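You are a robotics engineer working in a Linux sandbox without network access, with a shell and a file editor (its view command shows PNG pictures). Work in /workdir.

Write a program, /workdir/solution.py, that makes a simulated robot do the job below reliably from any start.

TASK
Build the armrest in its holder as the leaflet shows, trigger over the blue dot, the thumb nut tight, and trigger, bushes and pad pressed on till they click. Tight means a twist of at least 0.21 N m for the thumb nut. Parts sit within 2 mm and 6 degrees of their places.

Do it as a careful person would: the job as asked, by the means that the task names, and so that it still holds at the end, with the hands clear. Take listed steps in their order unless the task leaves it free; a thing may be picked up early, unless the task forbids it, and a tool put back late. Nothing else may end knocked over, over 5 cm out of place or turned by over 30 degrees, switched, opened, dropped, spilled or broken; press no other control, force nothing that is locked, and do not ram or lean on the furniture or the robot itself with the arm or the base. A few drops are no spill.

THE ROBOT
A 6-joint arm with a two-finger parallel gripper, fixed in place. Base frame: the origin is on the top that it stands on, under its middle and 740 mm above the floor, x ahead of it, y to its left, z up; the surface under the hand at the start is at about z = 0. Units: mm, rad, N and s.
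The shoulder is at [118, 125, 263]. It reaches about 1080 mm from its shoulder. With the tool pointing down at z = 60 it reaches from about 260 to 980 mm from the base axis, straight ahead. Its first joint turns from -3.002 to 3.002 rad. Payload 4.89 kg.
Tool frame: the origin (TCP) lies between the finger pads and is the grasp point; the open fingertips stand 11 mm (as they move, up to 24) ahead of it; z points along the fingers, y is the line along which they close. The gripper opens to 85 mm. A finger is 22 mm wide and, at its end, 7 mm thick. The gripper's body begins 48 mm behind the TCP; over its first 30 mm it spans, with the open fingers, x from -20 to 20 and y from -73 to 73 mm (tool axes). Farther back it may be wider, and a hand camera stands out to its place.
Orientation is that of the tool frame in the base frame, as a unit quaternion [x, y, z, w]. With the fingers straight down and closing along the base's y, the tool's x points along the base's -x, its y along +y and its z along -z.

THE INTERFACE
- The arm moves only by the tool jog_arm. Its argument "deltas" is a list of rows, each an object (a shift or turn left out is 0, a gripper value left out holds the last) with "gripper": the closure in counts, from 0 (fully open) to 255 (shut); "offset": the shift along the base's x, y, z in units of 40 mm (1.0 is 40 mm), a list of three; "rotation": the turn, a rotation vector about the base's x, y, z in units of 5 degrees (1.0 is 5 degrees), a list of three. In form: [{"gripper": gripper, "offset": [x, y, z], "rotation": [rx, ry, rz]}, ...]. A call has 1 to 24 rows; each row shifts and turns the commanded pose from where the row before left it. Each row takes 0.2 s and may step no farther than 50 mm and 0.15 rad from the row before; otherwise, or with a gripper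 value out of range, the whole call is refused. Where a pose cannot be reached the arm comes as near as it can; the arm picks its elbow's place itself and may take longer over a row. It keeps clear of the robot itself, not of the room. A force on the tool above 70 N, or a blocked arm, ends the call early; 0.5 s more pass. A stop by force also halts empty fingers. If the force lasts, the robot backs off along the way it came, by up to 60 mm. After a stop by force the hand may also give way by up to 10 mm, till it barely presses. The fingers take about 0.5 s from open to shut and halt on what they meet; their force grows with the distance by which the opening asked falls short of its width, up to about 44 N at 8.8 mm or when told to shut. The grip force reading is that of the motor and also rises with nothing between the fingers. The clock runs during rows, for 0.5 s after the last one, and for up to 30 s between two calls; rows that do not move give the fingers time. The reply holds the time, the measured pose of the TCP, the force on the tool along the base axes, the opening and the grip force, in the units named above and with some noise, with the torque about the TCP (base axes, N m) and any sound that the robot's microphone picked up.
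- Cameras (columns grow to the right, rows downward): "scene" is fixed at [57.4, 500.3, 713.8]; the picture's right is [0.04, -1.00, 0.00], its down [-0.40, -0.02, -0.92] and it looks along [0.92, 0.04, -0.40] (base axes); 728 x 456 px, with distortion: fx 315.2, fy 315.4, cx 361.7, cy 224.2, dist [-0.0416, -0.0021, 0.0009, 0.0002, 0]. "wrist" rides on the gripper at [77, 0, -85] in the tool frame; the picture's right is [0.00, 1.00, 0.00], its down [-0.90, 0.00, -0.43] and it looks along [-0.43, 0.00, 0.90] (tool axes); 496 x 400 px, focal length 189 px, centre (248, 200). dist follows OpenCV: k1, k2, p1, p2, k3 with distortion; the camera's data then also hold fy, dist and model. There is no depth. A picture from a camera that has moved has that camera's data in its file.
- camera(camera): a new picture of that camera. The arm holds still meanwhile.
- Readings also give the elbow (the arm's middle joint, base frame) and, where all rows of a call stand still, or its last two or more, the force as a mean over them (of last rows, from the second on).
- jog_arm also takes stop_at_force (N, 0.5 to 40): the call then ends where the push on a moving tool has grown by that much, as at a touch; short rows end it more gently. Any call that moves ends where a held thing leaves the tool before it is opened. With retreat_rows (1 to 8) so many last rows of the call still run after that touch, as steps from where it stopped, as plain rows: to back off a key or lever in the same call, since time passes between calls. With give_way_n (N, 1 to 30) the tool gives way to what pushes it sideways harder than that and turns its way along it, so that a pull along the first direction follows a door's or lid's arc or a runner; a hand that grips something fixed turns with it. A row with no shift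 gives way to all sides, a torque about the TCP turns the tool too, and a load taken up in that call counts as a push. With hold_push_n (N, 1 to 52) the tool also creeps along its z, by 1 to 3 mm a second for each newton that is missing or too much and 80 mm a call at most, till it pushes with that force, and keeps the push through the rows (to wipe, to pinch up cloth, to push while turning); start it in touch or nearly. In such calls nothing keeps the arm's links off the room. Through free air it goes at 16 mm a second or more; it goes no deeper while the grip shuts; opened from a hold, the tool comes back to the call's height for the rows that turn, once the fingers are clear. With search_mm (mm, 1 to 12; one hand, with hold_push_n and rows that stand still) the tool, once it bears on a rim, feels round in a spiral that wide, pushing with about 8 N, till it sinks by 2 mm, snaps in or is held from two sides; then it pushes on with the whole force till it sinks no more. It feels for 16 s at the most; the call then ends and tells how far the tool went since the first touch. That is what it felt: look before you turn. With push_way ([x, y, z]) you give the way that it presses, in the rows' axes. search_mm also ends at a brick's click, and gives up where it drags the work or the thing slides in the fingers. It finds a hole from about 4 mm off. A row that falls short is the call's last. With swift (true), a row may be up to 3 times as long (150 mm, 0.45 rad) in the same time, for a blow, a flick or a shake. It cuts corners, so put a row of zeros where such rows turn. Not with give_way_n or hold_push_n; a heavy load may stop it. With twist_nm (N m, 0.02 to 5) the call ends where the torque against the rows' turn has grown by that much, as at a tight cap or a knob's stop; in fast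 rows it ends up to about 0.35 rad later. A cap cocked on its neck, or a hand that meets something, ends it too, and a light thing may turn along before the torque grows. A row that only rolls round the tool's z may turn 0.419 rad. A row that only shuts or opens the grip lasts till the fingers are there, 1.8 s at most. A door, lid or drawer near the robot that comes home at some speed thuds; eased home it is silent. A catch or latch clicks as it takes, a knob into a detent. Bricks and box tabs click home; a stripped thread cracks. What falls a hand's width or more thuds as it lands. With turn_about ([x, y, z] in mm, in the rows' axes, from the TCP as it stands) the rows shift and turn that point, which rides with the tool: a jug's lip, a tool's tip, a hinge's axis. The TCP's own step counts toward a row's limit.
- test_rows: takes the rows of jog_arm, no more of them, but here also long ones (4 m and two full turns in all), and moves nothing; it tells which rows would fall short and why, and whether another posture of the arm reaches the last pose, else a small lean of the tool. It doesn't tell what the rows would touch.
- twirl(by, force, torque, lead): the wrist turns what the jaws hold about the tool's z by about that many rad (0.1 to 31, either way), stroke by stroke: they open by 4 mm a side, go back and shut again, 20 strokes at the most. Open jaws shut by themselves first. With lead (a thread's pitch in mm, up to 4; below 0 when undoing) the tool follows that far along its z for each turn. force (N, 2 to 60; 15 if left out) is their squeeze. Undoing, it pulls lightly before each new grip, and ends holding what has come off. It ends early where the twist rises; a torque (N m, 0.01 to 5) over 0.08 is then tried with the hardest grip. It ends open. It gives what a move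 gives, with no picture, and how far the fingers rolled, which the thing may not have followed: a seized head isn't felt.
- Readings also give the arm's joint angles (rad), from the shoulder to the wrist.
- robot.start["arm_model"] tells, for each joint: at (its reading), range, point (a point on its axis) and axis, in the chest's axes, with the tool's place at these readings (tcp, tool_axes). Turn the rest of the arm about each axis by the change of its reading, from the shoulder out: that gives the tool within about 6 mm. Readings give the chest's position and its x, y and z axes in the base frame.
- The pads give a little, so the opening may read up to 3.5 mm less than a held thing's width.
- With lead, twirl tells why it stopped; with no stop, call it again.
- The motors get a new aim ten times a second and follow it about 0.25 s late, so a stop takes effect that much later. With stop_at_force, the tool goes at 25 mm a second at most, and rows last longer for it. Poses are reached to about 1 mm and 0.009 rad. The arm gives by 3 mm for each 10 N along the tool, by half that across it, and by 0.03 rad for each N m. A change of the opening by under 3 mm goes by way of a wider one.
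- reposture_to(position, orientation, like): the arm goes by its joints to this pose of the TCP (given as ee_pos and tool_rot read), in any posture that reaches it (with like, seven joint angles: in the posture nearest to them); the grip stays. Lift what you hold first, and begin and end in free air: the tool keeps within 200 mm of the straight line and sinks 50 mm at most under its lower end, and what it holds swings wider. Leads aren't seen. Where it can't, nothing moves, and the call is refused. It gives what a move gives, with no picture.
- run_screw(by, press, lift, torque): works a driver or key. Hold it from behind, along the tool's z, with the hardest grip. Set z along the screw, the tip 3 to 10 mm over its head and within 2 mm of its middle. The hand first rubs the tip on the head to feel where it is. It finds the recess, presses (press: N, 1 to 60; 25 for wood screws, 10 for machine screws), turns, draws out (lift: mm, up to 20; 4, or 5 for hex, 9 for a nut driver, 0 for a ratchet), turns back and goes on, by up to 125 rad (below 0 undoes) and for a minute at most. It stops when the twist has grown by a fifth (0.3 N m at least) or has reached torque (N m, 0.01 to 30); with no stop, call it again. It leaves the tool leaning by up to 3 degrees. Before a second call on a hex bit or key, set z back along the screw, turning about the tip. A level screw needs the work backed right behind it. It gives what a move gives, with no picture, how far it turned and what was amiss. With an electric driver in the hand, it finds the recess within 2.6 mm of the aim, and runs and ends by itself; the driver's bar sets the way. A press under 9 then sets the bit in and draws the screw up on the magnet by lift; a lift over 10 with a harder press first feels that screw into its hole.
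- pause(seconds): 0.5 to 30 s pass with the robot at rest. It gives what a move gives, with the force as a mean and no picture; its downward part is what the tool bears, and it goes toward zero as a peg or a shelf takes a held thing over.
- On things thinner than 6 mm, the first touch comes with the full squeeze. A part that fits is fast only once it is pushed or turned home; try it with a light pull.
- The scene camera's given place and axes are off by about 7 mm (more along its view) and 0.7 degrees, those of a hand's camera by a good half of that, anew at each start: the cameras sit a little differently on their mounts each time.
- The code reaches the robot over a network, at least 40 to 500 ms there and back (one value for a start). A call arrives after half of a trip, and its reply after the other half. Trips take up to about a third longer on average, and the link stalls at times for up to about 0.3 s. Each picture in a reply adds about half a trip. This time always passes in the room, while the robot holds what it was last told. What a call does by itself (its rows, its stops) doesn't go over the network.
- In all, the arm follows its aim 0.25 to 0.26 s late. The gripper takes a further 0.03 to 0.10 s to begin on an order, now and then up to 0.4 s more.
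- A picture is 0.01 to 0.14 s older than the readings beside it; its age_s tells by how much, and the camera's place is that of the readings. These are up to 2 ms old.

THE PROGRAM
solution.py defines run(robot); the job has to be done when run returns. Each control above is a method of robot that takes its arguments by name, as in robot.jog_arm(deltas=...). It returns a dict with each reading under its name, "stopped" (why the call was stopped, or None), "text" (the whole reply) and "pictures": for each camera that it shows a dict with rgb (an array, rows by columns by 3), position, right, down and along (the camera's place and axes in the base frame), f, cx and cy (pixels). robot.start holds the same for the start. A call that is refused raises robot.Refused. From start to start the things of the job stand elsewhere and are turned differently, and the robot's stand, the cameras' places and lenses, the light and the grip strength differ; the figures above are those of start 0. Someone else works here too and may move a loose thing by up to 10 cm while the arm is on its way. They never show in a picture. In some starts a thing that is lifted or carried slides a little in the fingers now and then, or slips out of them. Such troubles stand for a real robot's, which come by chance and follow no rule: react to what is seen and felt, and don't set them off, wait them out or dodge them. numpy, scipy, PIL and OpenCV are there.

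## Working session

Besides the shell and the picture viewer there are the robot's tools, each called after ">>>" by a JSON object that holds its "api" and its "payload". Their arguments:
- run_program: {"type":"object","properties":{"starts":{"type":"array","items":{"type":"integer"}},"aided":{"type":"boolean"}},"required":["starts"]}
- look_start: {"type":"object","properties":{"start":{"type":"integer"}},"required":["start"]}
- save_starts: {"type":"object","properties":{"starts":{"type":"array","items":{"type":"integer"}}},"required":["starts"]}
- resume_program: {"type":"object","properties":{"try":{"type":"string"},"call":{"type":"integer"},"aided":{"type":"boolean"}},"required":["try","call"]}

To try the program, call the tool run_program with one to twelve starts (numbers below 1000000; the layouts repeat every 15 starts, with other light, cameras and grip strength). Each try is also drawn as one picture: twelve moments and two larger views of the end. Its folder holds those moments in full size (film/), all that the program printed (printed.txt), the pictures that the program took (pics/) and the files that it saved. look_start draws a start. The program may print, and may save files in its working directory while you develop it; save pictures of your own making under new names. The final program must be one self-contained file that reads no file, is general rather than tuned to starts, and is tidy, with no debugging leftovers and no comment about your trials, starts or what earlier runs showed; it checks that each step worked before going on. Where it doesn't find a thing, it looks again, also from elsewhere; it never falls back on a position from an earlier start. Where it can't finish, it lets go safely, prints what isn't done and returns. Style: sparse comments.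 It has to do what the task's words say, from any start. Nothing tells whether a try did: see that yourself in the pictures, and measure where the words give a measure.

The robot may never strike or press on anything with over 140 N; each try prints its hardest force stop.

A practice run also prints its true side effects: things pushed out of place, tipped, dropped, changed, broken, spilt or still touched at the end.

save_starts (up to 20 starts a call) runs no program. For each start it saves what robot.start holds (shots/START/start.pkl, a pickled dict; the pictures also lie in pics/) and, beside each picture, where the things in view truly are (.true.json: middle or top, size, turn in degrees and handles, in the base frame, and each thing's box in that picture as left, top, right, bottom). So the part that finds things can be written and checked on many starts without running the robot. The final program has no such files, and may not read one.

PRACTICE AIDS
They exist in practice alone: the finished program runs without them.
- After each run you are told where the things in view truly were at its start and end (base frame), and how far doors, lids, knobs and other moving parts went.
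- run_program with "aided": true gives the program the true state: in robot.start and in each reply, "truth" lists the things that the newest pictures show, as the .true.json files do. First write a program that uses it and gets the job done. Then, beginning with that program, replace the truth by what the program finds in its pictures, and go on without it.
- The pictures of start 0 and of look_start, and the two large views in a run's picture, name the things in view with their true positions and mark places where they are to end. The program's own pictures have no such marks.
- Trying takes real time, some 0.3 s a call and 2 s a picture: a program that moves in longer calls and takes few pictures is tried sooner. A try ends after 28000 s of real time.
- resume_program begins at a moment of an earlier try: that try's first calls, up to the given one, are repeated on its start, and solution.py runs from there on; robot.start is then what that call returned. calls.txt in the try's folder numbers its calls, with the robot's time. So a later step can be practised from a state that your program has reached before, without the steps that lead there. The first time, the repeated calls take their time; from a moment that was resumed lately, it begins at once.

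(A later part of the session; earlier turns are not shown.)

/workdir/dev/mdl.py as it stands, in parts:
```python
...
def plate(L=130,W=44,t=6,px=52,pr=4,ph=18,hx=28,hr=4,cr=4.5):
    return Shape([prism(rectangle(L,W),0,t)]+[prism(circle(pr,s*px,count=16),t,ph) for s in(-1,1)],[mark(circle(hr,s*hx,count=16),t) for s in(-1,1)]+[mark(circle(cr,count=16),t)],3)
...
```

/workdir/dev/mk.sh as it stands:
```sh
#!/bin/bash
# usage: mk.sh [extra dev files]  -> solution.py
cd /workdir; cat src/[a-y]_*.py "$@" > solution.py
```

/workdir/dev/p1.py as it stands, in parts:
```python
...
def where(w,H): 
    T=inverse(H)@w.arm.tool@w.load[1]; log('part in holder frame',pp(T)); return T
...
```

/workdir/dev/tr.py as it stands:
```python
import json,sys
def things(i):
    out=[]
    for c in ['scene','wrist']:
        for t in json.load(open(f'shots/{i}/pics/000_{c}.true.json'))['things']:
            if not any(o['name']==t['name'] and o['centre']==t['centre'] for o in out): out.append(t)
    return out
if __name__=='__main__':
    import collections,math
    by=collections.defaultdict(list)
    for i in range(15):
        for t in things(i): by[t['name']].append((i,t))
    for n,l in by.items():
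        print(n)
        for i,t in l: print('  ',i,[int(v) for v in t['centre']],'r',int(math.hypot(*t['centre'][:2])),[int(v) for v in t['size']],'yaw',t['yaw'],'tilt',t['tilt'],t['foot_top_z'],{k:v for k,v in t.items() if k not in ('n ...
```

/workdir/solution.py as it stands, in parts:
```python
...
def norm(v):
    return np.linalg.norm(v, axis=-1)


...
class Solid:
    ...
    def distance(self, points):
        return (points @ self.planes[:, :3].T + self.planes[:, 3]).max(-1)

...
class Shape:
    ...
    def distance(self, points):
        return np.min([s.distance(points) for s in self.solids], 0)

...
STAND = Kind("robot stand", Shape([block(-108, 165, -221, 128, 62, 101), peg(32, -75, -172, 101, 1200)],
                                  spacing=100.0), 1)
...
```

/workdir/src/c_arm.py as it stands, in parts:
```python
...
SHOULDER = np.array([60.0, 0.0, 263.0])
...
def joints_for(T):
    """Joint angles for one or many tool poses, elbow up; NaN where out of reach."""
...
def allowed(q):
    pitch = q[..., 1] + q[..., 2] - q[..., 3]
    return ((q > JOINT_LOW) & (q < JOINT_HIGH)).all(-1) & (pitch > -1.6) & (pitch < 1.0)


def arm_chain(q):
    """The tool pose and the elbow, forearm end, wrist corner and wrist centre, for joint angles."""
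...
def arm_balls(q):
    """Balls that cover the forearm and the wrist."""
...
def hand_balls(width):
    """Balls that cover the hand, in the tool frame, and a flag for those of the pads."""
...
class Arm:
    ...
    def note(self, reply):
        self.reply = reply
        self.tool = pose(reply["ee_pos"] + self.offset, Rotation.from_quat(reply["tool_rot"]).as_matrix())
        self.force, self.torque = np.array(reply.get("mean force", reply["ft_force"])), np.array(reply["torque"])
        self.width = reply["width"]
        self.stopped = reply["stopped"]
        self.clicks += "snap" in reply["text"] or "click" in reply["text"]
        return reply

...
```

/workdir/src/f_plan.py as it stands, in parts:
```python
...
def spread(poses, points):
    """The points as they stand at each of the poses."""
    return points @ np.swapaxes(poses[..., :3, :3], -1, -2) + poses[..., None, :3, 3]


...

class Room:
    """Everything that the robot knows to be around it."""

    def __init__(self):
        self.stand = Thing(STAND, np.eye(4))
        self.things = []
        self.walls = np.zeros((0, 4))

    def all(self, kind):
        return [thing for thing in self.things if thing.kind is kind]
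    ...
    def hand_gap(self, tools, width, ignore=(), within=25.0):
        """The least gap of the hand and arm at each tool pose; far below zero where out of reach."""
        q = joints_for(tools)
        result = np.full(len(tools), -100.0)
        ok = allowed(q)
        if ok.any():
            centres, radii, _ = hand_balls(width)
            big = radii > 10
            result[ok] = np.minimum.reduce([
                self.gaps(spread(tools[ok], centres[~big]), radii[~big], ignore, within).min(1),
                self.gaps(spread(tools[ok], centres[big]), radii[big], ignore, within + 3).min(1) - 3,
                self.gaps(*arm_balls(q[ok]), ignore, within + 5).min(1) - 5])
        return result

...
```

```bash
cd /workdir; python3 dev/tr.py | cut -c1-130
```

```text
armrest column
   0 [901, -75, 60] r 904 [46, 21, 120] yaw 26.0 tilt 0 [0.0, 120.0] 
   1 [865, -39, 60] r 865 [46, 21, 120] yaw 6.0 tilt 0 [0.0, 120.0] 
   2 [810, 75, 11] r 813 [46, 21, 120] yaw 86.0 tilt 90 [0.0, 21.0] 
   3 [770, 138, 72] r 782 [46, 21, 120] yaw 152.0 tilt 0 [12.0, 132.0] 
   4 [821, -634, 60] r 1037 [46, 21, 120] yaw -104.0 tilt 0 [0.0, 120.0] 
   5 [480, -241, 60] r 537 [46, 21, 120] yaw 35.0 tilt 0 [0.0, 120.0] 
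   6 [967, 56, 11] r 968 [46, 21, 120] yaw 17.0 tilt 90 [0.0, 21.0] 
   7 [819, -277, 72] r 864 [46, 21, 120] yaw -148.0 tilt 0 [12.0, 132.0] 
   8 [842, 360, 72] r 915 [46, 21, 120] yaw 50.0 tilt 0 [12.0, 132.0] 
   9 [856, -43, 60] r 857 [46, 21, 120] yaw -119.0 tilt 0 [0.0, 120.0] 
   10 [1088, 96, 72] r 1092 [46, 21, 120] yaw 7.0 tilt 0 [12.0, 132.0] 
   11 [420, 49, 72] r 422 [46, 21, 120] yaw 140.0 tilt 0 [12.0, 132.0] 
   12 [1097, 166, 72] r 1109 [46, 21, 120] yaw 85.0 tilt 0 [12.0, 132.0] 
   13 [803, 78, 60] r 806 [46, 21, 120] yaw -130.0 tilt 0 [0.0, 120.0] 
   14 [1120, 115, 72] r 1125 [46, 21, 120] yaw 75.0 tilt 0 [12.0, 132.0] 
armrest sleeve
   0 [1112, 74, 68] r 1114 [137, 44, 112] yaw -68.0 tilt 0 [12.0, 124.0] 
   1 [1067, 175, 56] r 1081 [137, 44, 112] yaw 171.0 tilt 0 [0.0, 112.0] 
   2 [908, 149, 69] r 920 [137, 44, 112] yaw -158.0 tilt 5 [7.0, 130.0] 
   3 [930, 196, 68] r 950 [137, 44, 112] yaw 66.0 tilt 0 [12.0, 124.0] 
   4 [681, -458, 56] r 820 [137, 44, 112] yaw -2.0 tilt 0 [0.0, 112.0] 
   5 [441, -20, 68] r 441 [137, 44, 112] yaw 59.0 tilt 0 [12.0, 124.0] 
   6 [1065, 170, 68] r 1078 [137, 44, 112] yaw 148.0 tilt 0 [12.0, 124.0] 
   7 [703, -420, 56] r 818 [137, 44, 112] yaw 156.0 tilt 0 [0.0, 112.0] 
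   8 [880, 251, 68] r 915 [137, 44, 112] yaw -145.0 tilt 0 [12.0, 124.0] 
   9 [1052, -147, 68] r 1062 [137, 44, 112] yaw 137.0 tilt 0 [12.0, 124.0] 
   10 [856, 142, 56] r 867 [137, 44, 112] yaw 4.0 tilt 0 [0.0, 112.0] 
   11 [451, -192, 56] r 490 [137, 44, 112] yaw 54.0 tilt 0 [0.0, 112.0] 
   12 [810, 91, 56] r 815 [137, 44, 112] yaw 55.0 tilt 0 [0.0, 112.0] 
   13 [1121, 136, 68] r 1129 [137, 44, 112] yaw -78.0 tilt 0 [12.0, 124.0] 
   14 [1098, -95, 68] r 1102 [137, 44, 112] yaw 95.0 tilt 0 [12.0, 124.0] 
ball plunger
   0 [732, 157, 8] r 748 [12, 12, 15] yaw 80.0 tilt 76 [-3.0, 18.0] 
   0 [724, 32, 20] r 724 [12, 12, 15] yaw -9.0 tilt 0 [12.0, 27.0] 
   1 [691, -123, 8] r 701 [12, 12, 15] yaw -6.0 tilt 0 [0.0, 15.0] 
   1 [462, 156, 8] r 487 [12, 12, 15] yaw -121.0 tilt 0 [0.0, 15.0] 
   2 [718, 108, 8] r 726 [12, 12, 15] yaw 42.0 tilt 0 [0.0, 15.0] 
   2 [684, 202, 8] r 713 [12, 12, 15] yaw -35.0 tilt 0 [0.0, 15.0] 
   3 [547, 100, 16] r 556 [12, 12, 15] yaw 140.0 tilt 0 [8.0, 23.0] 
   3 [491, 96, 16] r 500 [12, 12, 15] yaw 115.0 tilt 0 [8.0, 23.0] 
   4 [361, -244, 8] r 435 [12, 12, 15] yaw 72.0 tilt 0 [0.0, 15.0] 
   5 [395, -742, 20] r 840 [12, 12, 15] yaw 135.0 tilt 0 [12.0, 27.0] 
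   5 [422, -311, 8] r 524 [12, 12, 15] yaw 88.0 tilt 0 [0.0, 15.0] 
   6 [714, -19, 8] r 714 [12, 12, 15] yaw 103.0 tilt 0 [0.0, 15.0] 
   6 [772, 290, 8] r 824 [12, 12, 15] yaw 159.0 tilt 0 [0.0, 15.0] 
   7 [217, -379, 20] r 436 [12, 12, 15] yaw -62.0 tilt 0 [12.0, 27.0] 
   7 [530, -364, 8] r 642 [12, 12, 15] yaw 13.0 tilt 0 [0.0, 15.0] 
   8 [364, -259, 8] r 446 [12, 12, 15] yaw 115.0 tilt 0 [0.0, 15.0] 
   8 [587, -155, 8] r 607 [12, 12, 15] yaw 115.0 tilt 0 [0.0, 15.0] 
   9 [643, 117, 20] r 653 [12, 12, 15] yaw -17.0 tilt 0 [12.0, 27.0] 
   10 [725, -125, 8] r 735 [12, 12, 15] yaw -13.0 tilt 0 [0.0, 15.0] 
   11 [220, -475, 8] r 523 [12, 12, 15] yaw 88.0 tilt 0 [0.0, 15.0] 
   11 [458, -687, 20] r 825 [12, 12, 15] yaw -52.0 tilt 0 [12.0, 27.0] 
   12 [555, -21, 20] r 555 [12, 12, 15] yaw -61.0 tilt 0 [12.0, 27.0] 
   12 [790, -1, 8] r 790 [12, 12, 15] yaw 172.0 tilt 0 [0.0, 15.0] 
   13 [547, 75, 20] r 552 [12, 12, 15] yaw 171.0 tilt 0 [12.0, 27.0] 
   13 [626, 79, 20] r 630 [12, 12, 15] yaw -110.0 tilt 0 [12.0, 27.0] 
   14 [730, 123, 8] r 740 [12, 12, 15] yaw 81.0 tilt 0 [0.0, 15.0] 
   14 [814, -22, 8] r 814 [12, 12, 15] yaw 4.0 tilt 0 [0.0, 15.0] 
glide ring
   0 [504, 111, 26] r 516 [36, 34, 4] yaw -176.0 tilt 0 [24.0, 28.0] 
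   1 [480, 95, 26] r 489 [36, 34, 4] yaw -180.0 tilt 0 [24.0, 28.0] 
   2 [448, 93, 26] r 457 [36, 34, 4] yaw -171.0 tilt 0 [24.0, 28.0] 
   3 [329, -139, 26] r 357 [36, 34, 4] yaw -140.0 tilt 0 [24.0, 28.0] 
   4 [528, -72, 26] r 532 [36, 34, 4] yaw 139.0 tilt 0 [24.0, 28.0] 
   5 [292, -727, 26] r 783 [36, 34, 4] yaw -85.0 tilt 0 [24.0, 28.0] 
   6 [473, 157, 26] r 498 [36, 34, 4] yaw 174.0 tilt 0 [24.0, 28.0] 
   7 [170, -260, 26] r 310 [36, 34, 4] yaw -180.0 tilt 0 [24.0, 28.0] 
   8 [323, -153, 26] r 357 [36, 34, 4] yaw -130.0 tilt 0 [24.0, 28.0] 
   9 [473, 124, 26] r 488 [36, 34, 4] yaw 167.0 tilt 0 [24.0, 28.0] 
   10 [468, 7, 26] r 468 [36, 34, 4] yaw -177.0 tilt 0 [24.0, 28.0] 
   11 [327, -663, 26] r 739 [36, 34, 4] yaw -89.0 tilt 0 [24.0, 28.0] 
   12 [497, 172, 26] r 525 [36, 34, 4] yaw 178.0 tilt 0 [24.0, 28.0] 
   13 [499, 214, 26] r 542 [36, 34, 4] yaw 175.0 tilt 0 [24.0, 28.0] 
   14 [446, 56, 26] r 449 [36, 34, 4] yaw 179.0 tilt 0 [24.0, 28.0] 
swivel plate
   0 [722, -80, 17] r 726 [130, 44, 18] yaw -176.0 tilt 24 [0.0, 34.0] 
   1 [394, 15, 16] r 394 [130, 44, 18] yaw 154.0 tilt 6 [0.0, 32.0] 
   2 [790, -83, 9] r 794 [130, 44, 18] yaw -173.0 tilt 0 [0.0, 18.0] 
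   3 [586, 56, 9] r 588 [130, 44, 18] yaw -141.0 tilt 0 [0.0, 18.0] 
   4 [648, -77, 15] r 652 [130, 44, 18] yaw -61.0 tilt 8 [0.0, 30.0] 
   5 [445, -492, 20] r 663 [130, 44, 18] yaw 95.0 tilt 10 [0.0, 40.0] 
   6 [677, 225, 16] r 713 [130, 44, 18] yaw -88.0 tilt 6 [0.0, 32.0] 
   7 [428, -398, 9] r 584 [130, 44, 18] yaw 108.0 tilt 0 [0.0, 18.0] 
   8 [650, 19, 9] r 650 [130, 44, 18] yaw -61.0 tilt 0 [0.0, 18.0] 
   9 [437, -58, 21] r 440 [130, 44, 18] yaw 137.0 tilt 0 [12.0, 30.0] 
   10 [877, -75, 9] r 880 [130, 44, 18] yaw -96.0 tilt 0 [0.0, 18.0] 
   11 [513, -475, 21] r 699 [130, 44, 18] yaw 120.0 tilt 0 [12.0, 30.0] 
   12 [660, 268, 9] r 712 [130, 44, 18] yaw -60.0 tilt 0 [0.0, 18.0] 
   13 [911, 49, 9] r 912 [130, 44, 18] yaw 83.0 tilt 0 [0.0, 18.0] 
   14 [532, -101, 33] r 541 [130, 44, 18] yaw 179.0 tilt 0 [24.0, 42.0] 
steel washer
   0 [689, 49, 25] r 690 [24, 23, 2] yaw -176.0 tilt 0 [24.0, 27.0] 
   1 [660, 20, 25] r 660 [24, 23, 2] yaw -180.0 tilt 0 [24.0, 27.0] 
   2 [637, 48, 25] r 638 [24, 23, 2] yaw -171.0 tilt 0 [24.0, 27.0] 
   3 [515, -81, 25] r 521 [24, 23, 2] yaw -140.0 tilt 0 [24.0, 27.0] 
   4 [615, -247, 25] r 662 [24, 23, 2] yaw 139.0 tilt 0 [24.0, 27.0] 
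   5 [351, -541, 25] r 644 [24, 23, 2] yaw -85.0 tilt 0 [24.0, 27.0] 
   6 [645, 65, 25] r 648 [24, 23, 2] yaw 174.0 tilt 0 [24.0, 27.0] 
   7 [350, -335, 25] r 484 [24, 23, 2] yaw -180.0 tilt 0 [24.0, 27.0] 
   8 [495, -63, 25] r 498 [24, 23, 2] yaw -130.0 tilt 0 [24.0, 27.0] 
   9 [632, 11, 25] r 632 [24, 23, 2] yaw 167.0 tilt 0 [24.0, 27.0] 
   10 [652, -58, 25] r 654 [24, 23, 2] yaw -177.0 tilt 0 [24.0, 27.0] 
   11 [398, -481, 25] r 624 [24, 23, 2] yaw -89.0 tilt 0 [24.0, 27.0] 
   12 [674, 91, 25] r 680 [24, 23, 2] yaw 178.0 tilt 0 [24.0, 27.0] 
   13 [672, 124, 25] r 683 [24, 23, 2] yaw 175.0 tilt 0 [24.0, 27.0] 
   14 [624, -24, 25] r 624 [24, 23, 2] yaw 179.0 tilt 0 [24.0, 27.0] 
height trigger
   0 [603, 164, 22] r 624 [18, 24, 43] yaw -91.0 tilt 0 [0.0, 43.0] 
   1 [720, 35, 8] r 720 [18, 24, 43] yaw 80.0 tilt 85 [-3.0, 19.0] 
   2 [545, -54, 34] r 547 [18, 24, 43] yaw -23.0 tilt 0 [12.0, 55.0] 
   3 [573, 260, 22] r 629 [18, 24, 43] yaw -82.0 tilt 0 [0.0, 43.0] 
   4 [464, -184, 34] r 499 [18, 24, 43] yaw -172.0 tilt 0 [12.0, 55.0] 
   5 [541, -622, 22] r 824 [18, 24, 43] yaw 144.0 tilt 0 [0.0, 43.0] 
   6 [459, 250, 22] r 522 [18, 24, 43] yaw 10.0 tilt 0 [0.0, 43.0] 
   7 [398, -197, 22] r 444 [18, 24, 43] yaw 15.0 tilt 0 [0.0, 43.0] 
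   8 [277, -33, 22] r 278 [18, 24, 43] yaw 30.0 tilt 0 [0.0, 43.0] 
   9 [769, -22, 22] r 769 [18, 24, 43] yaw 165.0 tilt 0 [0.0, 43.0] 
   10 [430, -78, 22] r 437 [18, 24, 43] yaw 170.0 tilt 0 [0.0, 43.0] 
   11 [362, -329, 22] r 489 [18, 24, 43] yaw -16.0 tilt 0 [0.0, 43.0] 
   12 [612, 138, 34] r 627 [18, 24, 43] yaw -180.0 tilt 0 [12.0, 55.0] 
   13 [450, 231, 22] r 505 [18, 24, 43] yaw 37.0 tilt 0 [0.0, 43.0] 
   14 [888, -77, 22] r 891 [18, 24, 43] yaw -151.0 tilt 0 [0.0, 43.0] 
thumb nut
   0 [731, 216, 13] r 762 [28, 27, 12] yaw -147.0 tilt 90 [-6.0, 32.0] 
   1 [573, 150, 6] r 592 [28, 27, 12] yaw -124.0 tilt 0 [0.0, 12.0] 
   2 [754, 153, 14] r 769 [28, 27, 12] yaw 81.0 tilt 0 [8.0, 20.0] 
   3 [563, -145, 18] r 581 [28, 27, 12] yaw 145.0 tilt 0 [12.0, 24.0] 
   4 [856, -390, 6] r 940 [28, 27, 12] yaw 85.0 tilt 0 [0.0, 12.0] 
   5 [331, -343, 14] r 476 [28, 27, 12] yaw 43.0 tilt 0 [8.0, 20.0] 
   6 [828, 2, 6] r 828 [28, 27, 12] yaw 13.0 tilt 0 [0.0, 12.0] 
   7 [594, -312, 6] r 670 [28, 27, 12] yaw 109.0 tilt 0 [0.0, 12.0] 
   8 [406, 92, 6] r 416 [28, 27, 12] yaw -102.0 tilt 0 [0.0, 12.0] 
   9 [556, -24, 18] r 556 [28, 27, 12] yaw 69.0 tilt 0 [12.0, 24.0] 
   10 [754, 7, 11] r 754 [28, 27, 12] yaw -96.0 tilt 21 [0.0, 22.0] 
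   11 [417, -737, 6] r 846 [28, 27, 12] yaw -152.0 tilt 0 [0.0, 12.0] 
   13 [910, 212, 12] r 934 [28, 27, 12] yaw -33.0 tilt 30 [-3.0, 27.0] 
   14 [508, -175, 6] r 537 [28, 27, 12] yaw 162.0 tilt 0 [0.0, 12.0] 
pad bush
   0 [498, -84, 20] r 505 [30, 30, 16] yaw -13.0 tilt 0 [12.0, 28.0] 
   0 [687, 221, 8] r 721 [30, 30, 16] yaw 150.0 tilt 0 [0.0, 16.0] 
   1 [497, -91, 20] r 505 [30, 30, 16] yaw -38.0 tilt 0 [12.0, 28.0] 
   1 [720, -72, 8] r 723 [30, 30, 16] yaw 115.0 tilt 0 [0.0, 16.0] 
   2 [488, 211, 8] r 531 [30, 30, 16] yaw -2.0 tilt 0 [0.0, 16.0] 
   2 [730, 45, 8] r 731 [30, 30, 16] yaw -127.0 tilt 0 [0.0, 16.0] 
   3 [394, -269, 20] r 477 [30, 30, 16] yaw 29.0 tilt 0 [12.0, 28.0] 
   3 [213, -125, 8] r 246 [30, 30, 16] yaw 49.0 tilt 0 [0.0, 16.0] 
   4 [557, -511, 8] r 755 [30, 30, 16] yaw 120.0 tilt 0 [0.0, 16.0] 
   4 [548, -171, 20] r 574 [30, 30, 16] yaw 129.0 tilt 0 [12.0, 28.0] 
   5 [473, -723, 20] r 863 [30, 30, 16] yaw 173.0 tilt 0 [12.0, 28.0] 
   5 [202, -500, 8] r 539 [30, 30, 16] yaw 123.0 tilt 0 [0.0, 16.0] 
   6 [807, 133, 8] r 817 [30, 30, 16] yaw -29.0 tilt 0 [0.0, 16.0] 
   6 [527, 54, 20] r 529 [30, 30, 16] yaw -119.0 tilt 0 [12.0, 28.0] 
   7 [418, -256, 8] r 490 [30, 30, 16] yaw 164.0 tilt 0 [0.0, 16.0] 
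   7 [314, -227, 20] r 387 [30, 30, 16] yaw 57.0 tilt 0 [12.0, 28.0] 
   8 [363, -121, 23] r 382 [30, 30, 16] yaw -119.0 tilt 10 [11.0, 34.0] 
   8 [411, -283, 16] r 499 [30, 30, 16] yaw -7.0 tilt 39 [-4.0, 35.0] 
   9 [862, 18, 16] r 862 [30, 30, 16] yaw -151.0 tilt 0 [8.0, 24.0] 
   9 [630, -193, 8] r 658 [30, 30, 16] yaw -133.0 tilt 0 [0.0, 16.0] 
   10 [394, -23, 8] r 394 [30, 30, 16] yaw 165.0 tilt 0 [0.0, 16.0] 
   10 [621, 115, 8] r 631 [30, 30, 16] yaw -154.0 tilt 0 [0.0, 16.0] 
   11 [283, -626, 15] r 686 [30, 30, 16] yaw -16.0 tilt 38 [-2.0, 33.0] 
   11 [294, -401, 16] r 497 [30, 30, 16] yaw -53.0 tilt 0 [8.0, 24.0] 
   12 [494, 296, 8] r 575 [30, 30, 16] yaw -73.0 tilt 0 [0.0, 16.0] 
   12 [505, 224, 8] r 552 [30, 30, 16] yaw 172.0 tilt 0 [0.0, 16.0] 
   13 [734, 180, 8] r 755 [30, 30, 16] yaw -121.0 tilt 0 [0.0, 16.0] 
   13 [576, 263, 8] r 633 [30, 30, 16] yaw -104.0 tilt 0 [0.0, 16.0] 
   14 [578, 137, 8] r 594 [30, 30, 16] yaw -136.0 tilt 0 [0.0, 16.0] 
   14 [577, -161, 8] r 599 [30, 30, 16] yaw 18.0 tilt 0 [0.0, 16.0] 
soft arm pad
   0 [909, 195, 24] r 929 [220, 56, 29] yaw -75.0 tilt 10 [-1.0, 49.0] 
   1 [1080, -23, 27] r 1080 [220, 56, 29] yaw -61.0 tilt 0 [12.0, 41.0] 
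   2 [1077, 294, 23] r 1116 [220, 56, 29] yaw -41.0 tilt 6 [-1.0, 47.0] 
   3 [709, 329, 23] r 781 [220, 56, 29] yaw 170.0 tilt 5 [-1.0, 46.0] 
   4 [1012, -412, 23] r 1092 [220, 56, 29] yaw 69.0 tilt 4 [0.0, 46.0] 
   5 [270, -184, 27] r 326 [220, 56, 29] yaw 103.0 tilt 0 [12.0, 41.0] 
   6 [1012, 414, 23] r 1093 [220, 56, 29] yaw 66.0 tilt 5 [-1.0, 47.0] 
   7 [818, -118, 23] r 826 [220, 56, 29] yaw 46.0 tilt 6 [-1.0, 47.0] 
   8 [672, 366, 21] r 765 [220, 56, 29] yaw 51.0 tilt 11 [0.0, 43.0] 
   9 [1035, 149, 15] r 1045 [220, 56, 29] yaw -166.0 tilt 0 [0.0, 29.0] 
   10 [1031, 225, 24] r 1055 [220, 56, 29] yaw 101.0 tilt 5 [0.0, 48.0] 
   11 [312, 42, 27] r 314 [220, 56, 29] yaw -86.0 tilt 0 [12.0, 41.0] 
   12 [1038, 311, 21] r 1083 [220, 56, 29] yaw -163.0 tilt 8 [0.0, 43.0] 
   13 [811, 331, 19] r 875 [220, 56, 29] yaw -178.0 tilt 9 [0.0, 37.0] 
   14 [1005, 125, 26] r 1012 [220, 56, 29] yaw -114.0 tilt 6 [-1.0, 52.0] 
leaflet
   0 [788, -231, 133] r 821 [420, 193, 265] yaw -180.0 tilt 0 [0.0, 265.0] 
   3 [751, -197, 133] r 776 [420, 193, 265] yaw -135.0 tilt 0 [0.0, 265.0] 
   4 [430, -588, 133] r 728 [420, 193, 265] yaw 133.0 tilt 0 [0.0, 265.0] 
   5 [662, -314, 133] r 732 [420, 193, 265] yaw -92.0 tilt 0 [0.0, 265.0] 
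   10 [785, -325, 133] r 849 [420, 193, 265] yaw 177.0 tilt 0 [0.0, 265.0] 
   11 [679, -340, 133] r 759 [420, 193, 265] yaw -90.0 tilt 0 [0.0, 265.0] 
small parts board
   0 [600, 38, 15] r 601 [250, 230, 29] yaw -176.0 tilt 0 [0.0, 29.0] 
   1 [570, 15, 15] r 570 [250, 230, 29] yaw -180.0 tilt 0 [0.0, 29.0] 
   2 [549, 28, 15] r 549 [250, 230, 29] yaw -171.0 tilt 0 [0.0, 29.0] 
   3 [449, -143, 15] r 471 [250, 230, 29] yaw -140.0 tilt 0 [0.0, 29.0] 
   6 [555, 69, 15] r 559 [250, 230, 29] yaw 174.0 tilt 0 [0.0, 29.0] 
   9 [543, 26, 15] r 543 [250, 230, 29] yaw 167.0 tilt 0 [0.0, 29.0] 
   10 [563, -68, 15] r 567 [250, 230, 29] yaw -177.0 tilt 0 [0.0, 29.0] 
   11 [405, -571, 15] r 700 [250, 230, 29] yaw -89.0 tilt 0 [0.0, 29.0] 
   12 [584, 89, 15] r 590 [250, 230, 29] yaw 178.0 tilt 0 [0.0, 29.0] 
grease tin
   0 [370, -230, 36] r 435 [89, 89, 72] yaw 180.0 tilt 0 [0.0, 72.0] 
   2 [370, -230, 36] r 435 [89, 89, 72] yaw 180.0 tilt 0 [0.0, 72.0] 
   3 [495, -467, 36] r 680 [89, 89, 72] yaw -135.0 tilt 0 [0.0, 72.0] 
   4 [170, -353, 36] r 391 [89, 89, 72] yaw 135.0 tilt 0 [0.0, 72.0] 
   9 [370, -330, 36] r 495 [89, 89, 72] yaw 180.0 tilt 0 [0.0, 72.0] 
   13 [420, -130, 36] r 439 [89, 89, 72] yaw 180.0 tilt 0 [0.0, 72.0] 
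sleeve board
   5 [363, -100, 19] r 376 [250, 220, 37] yaw -90.0 tilt 0 [0.0, 37.0] 
   7 [809, -265, 19] r 851 [250, 220, 37] yaw -177.0 tilt 0 [0.0, 37.0] 
spares carton
   5 [680, 100, 35] r 687 [140, 100, 70] yaw -86.0 tilt 0 [0.0, 70.0] 
```

View /workdir/start0/pics/000_scene.png

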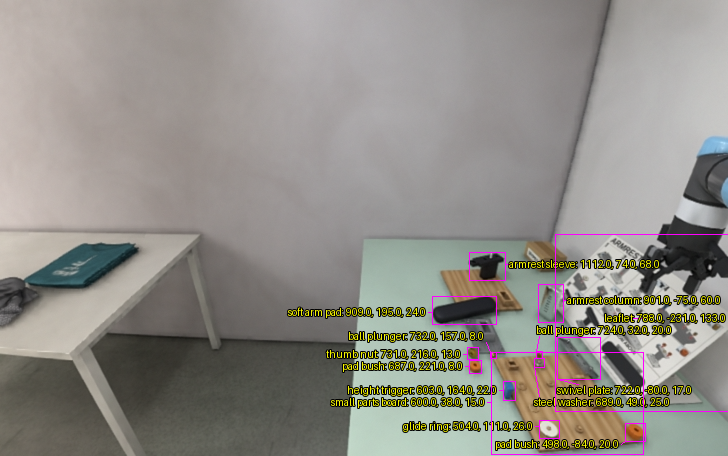

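```bash
cd /workdir; for f in dev/f7.py dev/f8.py dev/f6.py; do echo "## $f"; cat $f; done; ls -la dev; ls runs
```

```text
## dev/f7.py
from mdl import *
np.set_printoptions(precision=2,suppress=True)
S=pickle.load(open('/workdir/runs/005_start7/shots.pkl','rb')); views=[V(s) for s in S]
objs,D=pickle.load(open('/workdir/dev/f3.pkl','rb'))
MOUNT=pose([77,0,-85],turn(Z*np.pi/2)@turn(-X*25.5*DEG))
objs=[objs[i] for i in (0,1,2,3,4,5,7,8,9)]
import copy
for i in (0,1,2,3,4,9,10,11,12,17,18,19,20,21,40,41,42,43):
    s,v=S[i],views[i]; Tt=pose(s['p'],s['R']); Tc=v.G@inverse(MOUNT)
    print(i,Tc[:3,3]-Tt[:3,3],turn_of(Tc[:3,:3]@Tt[:3,:3].T)/DEG,s['age_s'])
for mode in (0,1):
    if mode:
        for s,v in zip(S,views): v.G=pose(s['p'],s['R'])@MOUNT
    oo=copy.deepcopy(objs); D2=bundle(views,oo,D,[3,2,2,2],fitdims=False); print(D2[:3,3],np.array([o['rms'] for o in oo]))
## dev/f8.py
from mdl import *
np.set_printoptions(precision=2,suppress=True)
MOUNT=pose([77,0,-85],turn(Z*np.pi/2)@turn(-X*25.5*DEG))
for n in ('005_start7','005_start5','004_start0'):
    S=pickle.load(open(f'/workdir/runs/{n}/shots.pkl','rb')); A=[];b=[];W=[]
    for s in S:
        v=V(s); Tt=pose(s['p'],s['R']); Tc=v.G@inverse(MOUNT); p=s['p']
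        A.append(np.hstack([np.eye(3),s['R'],np.cross(Z,p-[60,0,0])[:,None]/1000])); b.append(Tc[:3,3]-Tt[:3,3]); W.append(turn_of(Tc[:3,:3]@Tt[:3,:3].T)/DEG)
    A=np.vstack(A); b=np.hstack(b)
    for k in (3,6,7):
        x=np.linalg.lstsq(A[:,:k],b,rcond=None)[0]; print(n,x,(b-A[:,:k]@x).reshape(-1,3).std(0))
    print(np.mean(W,0),np.std(W,0))
## dev/f6.py
from mdl import *
S=pickle.load(open('/workdir/runs/005_start7/shots.pkl','rb')); views=[V(s) for s in S]
objs,D=pickle.load(open('/workdir/dev/f3.pkl','rb'))
def sb(x=85,y=70,l=57,w=32,h=37): return Shape([prism(rectangle(250,220),0,11.5),prism(rectangle(l,w,x,y),11.5,h)],[],3)
b=obj(sb,[809.6,-265.7,0],-176.76,'x y l w h'); bundle(views,[b],D,[4,4,3,3,2,2,2],calib=False,dist=400); report([b],D)
M=np.array([inverse(pose(s['p'],s['R']))@v.G for s,v in zip(S,views)]); print(M.mean(0).round(4),M[:,:3,3].std(0))
MOUNT=pose(M[:,:3,3].mean(0),Rotation.from_matrix(M[:,:3,:3]).mean().as_matrix()); print(Rotation.from_matrix(MOUNT[:3,:3]).as_euler('ZYX',degrees=True))
def tip(w): return 11+np.sqrt(57.5**2-(37-(85.4-w)/2)**2)-44
def box(x,y0,y1,z0,z1): return prism(rectangle(2*x,abs(y1-y0),0,(y0+y1)/2),z0,z1)
def link(x,pts,r): 
    return Solid([[sx*x,y+r*np.cos(a),z+r*np.sin(a)] for sx in(-1,1) for y,z in pts for a in np.arange(8)*np.pi/4])
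def hand(w):
    t=tip(w); h=w/2; sol=[]
    phi=np.arctan2(44,37); phi=np.arctan2(t-11+44,37-(85.4-w)/2)-phi
    for s in(-1,1):
        j=(s*(h+7.5),t-44.5); k=(s*(h+25.5),t-51); d=(s*(30.6+31.5*np.cos(phi)+3.7*np.sin(phi)),-83.5+31.5*np.sin(phi)-3.7*np.cos(phi))
        sol+=[box(11,s*h,s*(h+7),t-37.5,t),Solid([[sx*7.5,s*(h+y),t-z] for sx in(-1,1) for y,z in((7,2),(9.5,2),(14,20),(14,40),(7,40))]),link(19.5,[j,(s*13.2,-77.5)],6),link(13.5,[k,d],6),link(7.5,[j,k],6)]
    sol+=[box(14,-19,19,-80,-48)]
    return Shape(sol,[],1.5)
v=views[0]; v.G=MOUNT; med=np.median([x.rgb for x in views],0).astype('uint8'); v.rgb=(255*(med/255)**.5).astype('uint8')
a=draw(v,D,[(hand(85.2),np.eye(4))],4)[850:]
S=pickle.load(open('/workdir/runs/006_start12/shots.pkl','rb'))
v=V(S[3]); v.G=MOUNT; v.rgb=(255*(v.rgb/255)**.5).astype('uint8'); b=draw(v,pose([0,0,0]),[(hand(27.9),np.eye(4))],4)[820:]
save('a',np.vstack([a,b]))
total 1900
drwxr-xr-x 2 agent agent   4096 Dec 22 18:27 .
drwxr-xr-x 9 agent agent   4096 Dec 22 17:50 ..
-rw-r--r-- 1 agent agent   3062 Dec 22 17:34 base0.py
-rw-r--r-- 1 agent agent   2643 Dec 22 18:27 d1.py
-rw-r--r-- 1 agent agent    622 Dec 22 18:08 d2.py
-rw-r--r-- 1 agent agent    717 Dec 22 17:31 e1.py
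-rw-r--r-- 1 agent agent   2595 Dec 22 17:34 e2.py
-rw-r--r-- 1 agent agent   1456 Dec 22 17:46 e3.py
-rw-r--r-- 1 agent agent 249636 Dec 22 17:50 f1.pkl
-rw-r--r-- 1 agent agent    952 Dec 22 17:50 f1.py
-rw-r--r-- 1 agent agent 756604 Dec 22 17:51 f2.pkl
-rw-r--r-- 1 agent agent   1256 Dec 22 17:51 f2.py
-rw-r--r-- 1 agent agent 748111 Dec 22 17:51 f3.pkl
-rw-r--r-- 1 agent agent    793 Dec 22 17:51 f3.py
-rw-r--r-- 1 agent agent   1064 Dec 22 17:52 f4.py
-rw-r--r-- 1 agent agent   1529 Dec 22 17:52 f5.py
-rw-r--r-- 1 agent agent   1867 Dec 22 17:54 f6.py
-rw-r--r-- 1 agent agent    744 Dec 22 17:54 f7.py
-rw-r--r-- 1 agent agent    688 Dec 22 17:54 f8.py
-rw-r--r-- 1 agent agent   4248 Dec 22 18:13 harness.py
-rwxr-xr-x 1 agent agent    301 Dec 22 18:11 lg.sh
-rw-r--r-- 1 agent agent   7208 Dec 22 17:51 mdl.py
-rwxr-xr-x 1 agent agent    112 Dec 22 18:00 mk.sh
-rw-r--r-- 1 agent agent   2427 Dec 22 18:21 p1.py
-rw-r--r-- 1 agent agent  73603 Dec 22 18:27 selfrows.pkl
-rw-r--r-- 1 agent agent    396 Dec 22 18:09 sh.py
-rw-r--r-- 1 agent agent    989 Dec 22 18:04 t1.py
-rw-r--r-- 1 agent agent   1007 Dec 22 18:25 t2.py
-rw-r--r-- 1 agent agent    768 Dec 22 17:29 tr.py
-rw-r--r-- 1 agent agent    995 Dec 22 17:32 vz.py
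002_start0
003_start0
004_start0
005_start5
005_start7
006_start12
007_start7
008_start7
009_start7
010_start7
011_start7
012_start7
013_start7
014_start7
015_start7
```

```bash
cd /workdir; cat dev/d1.py; python3 - <<'E'
import pickle
r=pickle.load(open('dev/selfrows.pkl','rb')); print(type(r),len(r)); print(r[0])
o=pickle.load(open('runs/015_start7/self.pkl','rb'))
for k in (0,1,2,5): print(o[k][3])
E
```

```text
import sys,re,pickle,collections; sys.path.insert(0,'/workdir')
from solution import *
D=pickle.load(open('runs/015_start7/self.pkl','rb'))
print(collections.Counter(re.sub(r'[-\d.]+','#',t)[:90] for *_,t in D).most_common(12))
def seg(p,a,b):
    t=np.clip(((p-a)@(b-a))/((b-a)@(b-a)),0,1); return norm(p-a-t[...,None]*(b-a))
def feats(T):
    q=joints_for(T); B=spin(2,q[0]); el,end,cor,cen=arm_chain(q)[1]; side=B@Y*134
    c,r,_=hand_balls(85); P=apply(T,c); cam=np.abs(c[:,0])>50
    A,ra=arm_balls(q)
    st=Thing(STAND,np.eye(4))
    f={}
    for n,(pp_,rr) in dict(hand=(P[~cam],r[~cam]),cam=(P[cam],r[cam]),wrist=(A[9:15],ra[9:15]),fore=(A[3:9],ra[3:9])).items():
        f[n+'-upper']=(seg(pp_,SHOULDER+side,el+side)-rr).min()
        f[n+'-base']=(seg(pp_,SHOULDER*[1,1,0.4],SHOULDER)-rr).min()
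        f[n+'-plate']=(st.shape.solids[0].distance(pp_)-rr).min()
        f[n+'-pole']=(st.shape.solids[1].distance(pp_)-rr).min()
        if n in('hand','cam'): f[n+'-fore']=(seg(pp_,el,end)-rr).min()
    return q,f
rows=[]
for far,o,r,t in D:
    m=re.search(r"row 9: the arm would meet the robot's body; short by ([\d.]+)",t)
    if t.startswith('every'): rows.append((0,shifted(far,o*(r-560))))
    elif m and 'row 8' not in t: rows.append((1,shifted(far,o*(r+float(m.group(1))-560))))
F=[feats(T) for _,T in rows]; keys=list(F[0][1]); M=np.array([[f[k] for k in keys] for q,f in F]); L=np.array([l for l,_ in rows]); Q=np.array([q for q,f in F])
pickle.dump(rows,open('dev/selfrows.pkl','wb'))
print(len(rows),L.sum())
for i,k in enumerate(keys): print(k,'ok min',np.round(np.sort(M[L==0,i])[:3]),'bad',np.round(np.percentile(M[L==1,i],[0,5,25,50,75,100])))
np.set_printoptions(linewidth=220,suppress=True)
K={k:M[:,i] for i,k in enumerate(keys)}
left=L==1
def rule(name,c):
    global left
    print(name,'explains',(left&c).sum(),'kills ok',((L==0)&c).sum()); left=left&~c
print(np.histogram(np.minimum(K['fore-base'],K['wrist-base'])[left],np.arange(88,130,3)))
rule('base',np.minimum(K['fore-base'],K['wrist-base'])<106)
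print(np.histogram(K['hand-plate'][left],np.arange(-15,70,5)))
rule('hand-plate',K['hand-plate']<5)
rule('pole',np.minimum(K['fore-pole'],K['wrist-pole'])<12)
idx=np.flatnonzero(left)
for i in idx[np.argsort(K['hand-plate'][idx])]:
    T=rows[i][1]; c,r,_=hand_balls(85); st=Thing(STAND,np.eye(4)); d=st.shape.solids[0].distance(apply(T,c))-r
    print(np.round(T[:3,3]),np.round(Q[i],1),'hp',round(K['hand-plate'][i]),np.round(c[d.argmin()]),{k:round(K[k][i]) for k in ['cam-plate','hand-base','cam-base','cam-upper','hand-upper','fore-base','wrist-pole','wrist-plate','cam-fore','wrist-upper']}.values())
<class 'list'> 448
(1, array([[  0.55380045,  -0.75951467,  -0.34123677, 191.97694344],
       [ -0.72108212,  -0.23254989,  -0.65265697, -36.7571272 ],
       [  0.41634797,   0.60750146,  -0.67645868, 166.03990318],
       [  0.        ,   0.        ,   0.        ,   1.        ]]))
would fall short: row 9 (row 9: the arm would meet the robot's body; short by 32.0 mm and 0.0 rad; no clear posture reaches the last pose from here)
would fall short: row 9 (row 9: the arm would meet the robot's body; short by 16.0 mm and 0.0 rad; no clear posture reaches the last pose from here; it does with the tool turned by [-0.192, 0.157, 0.087] rad about the base axes)
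would fall short: row 9 (row 9: the arm would meet the robot's body; short by 19.0 mm and 0.0 rad; no clear posture reaches the last pose from here; it does with the tool turned by [0.0, 0.262, 0.0] rad about the base axes)
would fall short: row 9 (row 9: the arm would meet the robot's body; short by 20.0 mm and 0.0 rad; no clear posture reaches the last pose from here; it does with the tool turned by [0.14, -0.192, 0.105] rad about the base axes)
```

```bash
cd /workdir; python3 - <<'E'
import re
p='src/f_plan.py'; s=open(p).read()
s=s.replace('''class Room:
''','''def line_distance(points, a, b):
    t = np.clip(np.sum((points - a) * (b - a), -1) / np.sum((b - a) ** 2, -1), 0, 1)
    return norm(points - a - t[..., None] * (b - a))


def clear_of_itself(tools, q, width):
    """Whether the hand and the forearm keep as far from the robot's own body as it demands."""
    elbow, end, corner, _ = np.moveaxis(arm_chain(q)[1], -2, 0)[:, :, None]
    centres, radii, _ = hand_balls(width)
    some = (radii > 10) | (np.arange(len(radii)) % 7 == 0)
    hand, radii, on_camera = spread(tools, centres[some]), radii[some], centres[some, 0] > 50
    arm, thickness = (balls[..., 3:15, :] if balls.ndim > 1 else balls[3:15] for balls in arm_balls(q))
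    foot, (plate, pole) = SHOULDER * [1, 1, 0.4], STAND.shape.solids
    spare = [line_distance(arm, foot, SHOULDER) - thickness - 113,
             line_distance(hand, foot, SHOULDER) - radii - 98,
             line_distance(hand, SHOULDER + corner - end, elbow + corner - end) - radii - np.where(on_camera, 88, 98),
             (line_distance(hand, elbow, end) - radii - 70)[:, on_camera],
             plate.distance(hand) - radii - 12, plate.distance(arm) - thickness - 27,
             pole.distance(arm) - thickness - 20]
    return np.hstack(spare).min(1) > 0


class Room:
''')
s=s.replace('''        ok = allowed(q)
        if ok.any():
            centres''','''        ok = allowed(q)
        ok[ok] = clear_of_itself(tools[ok], q[ok], width)
        if ok.any():
            centres''')
open(p,'w').write(s)
p='src/c_arm.py'; s=open(p).read()
s=s.replace('''        self.stopped = reply["stopped"]
''','''        self.stopped = reply["stopped"] or ("out of reach" if "out of reach" in reply["text"] else None)
''')
open(p,'w').write(s)
E
dev/mk.sh dev/harness.py dev/p1.py; python3 - <<'E'
import sys,pickle; sys.path.insert(0,'/workdir')
from solution import *
r=pickle.load(open('dev/selfrows.pkl','rb')); L=np.array([l for l,_ in r]); T=np.array([t for _,t in r]); q=joints_for(T)
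ok=clear_of_itself(T,q,85); print('bad passed',(ok&(L==1)).sum(),(L==1).sum(),'good killed',(~ok&(L==0)).sum(),(L==0).sum())
for i in np.flatnonzero(ok&(L==1)): print(T[i,:3,3].round(),q[i].round(2))
print(clear_of_itself(T[:0],q[:0],85))
E
grep -h "out of reach" runs/01*/log.txt | head -2 | cut -c1-500
```

```text
bad passed 12 381 good killed 23 67
[272.  34. 219.] [-0.51 -0.83  2.63  1.8   1.57  1.39]
[235. 160. 228.] [ 0.76 -0.31  2.48  1.89  2.17 -0.28]
[344. 205. 368.] [ 0.62 -0.37  2.2   1.96  2.14  1.53]
[296. 254. 266.] [ 0.68 -0.33  2.42  2.28  1.93  2.32]
[ 174. -247.  275.] [-2.24 -0.99  2.56  1.5   1.1   0.48]
[ 237. -100.  263.] [-1.24 -0.92  2.53  1.61  1.57  1.26]
[ 196. -137.  275.] [-1.35 -1.13  2.61  1.73  1.7  -1.64]
[247.  95. 226.] [-0.22 -0.87  2.62  1.75  1.57 -2.  ]
[ 224. -113.  238.] [-1.34 -0.94  2.6   1.66  1.57 -2.2 ]
[263.  66. 234.] [-0.37 -0.86  2.59  1.74  1.57  1.38]
[ 101. -430.   74.] [-1.91  0.48  2.01  1.93  1.37 -1.73]
[ 183. -156.  268.] [-1.64 -0.95  2.52  1.57  1.57  1.19]
[]
#182  17r d=[-354.1, -48.1, -136.9] g164  -> t264.9 p[191.7, -293.9, 69.5] F[-0.1, -0.6, 0.5] w30.5 gf0.0  | out of reach, approached as far as the arm can: row 17 (row 17: the arm would meet the robot's body; short by 12.0 mm and 0.017 rad)
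#189  6r d=[0.5, -0.3, -26.7] g93 {'stop_at_force': 6} -> t276.4 p[169.0, -258.4, 56.6] F[0.5, 0.0, 1.2] w53.4 gf0.0  | out of reach, approached as far as the arm can: row 5 (row 5: the arm would meet the robot's body; short by 4.0 mm and 0.0 rad)
```

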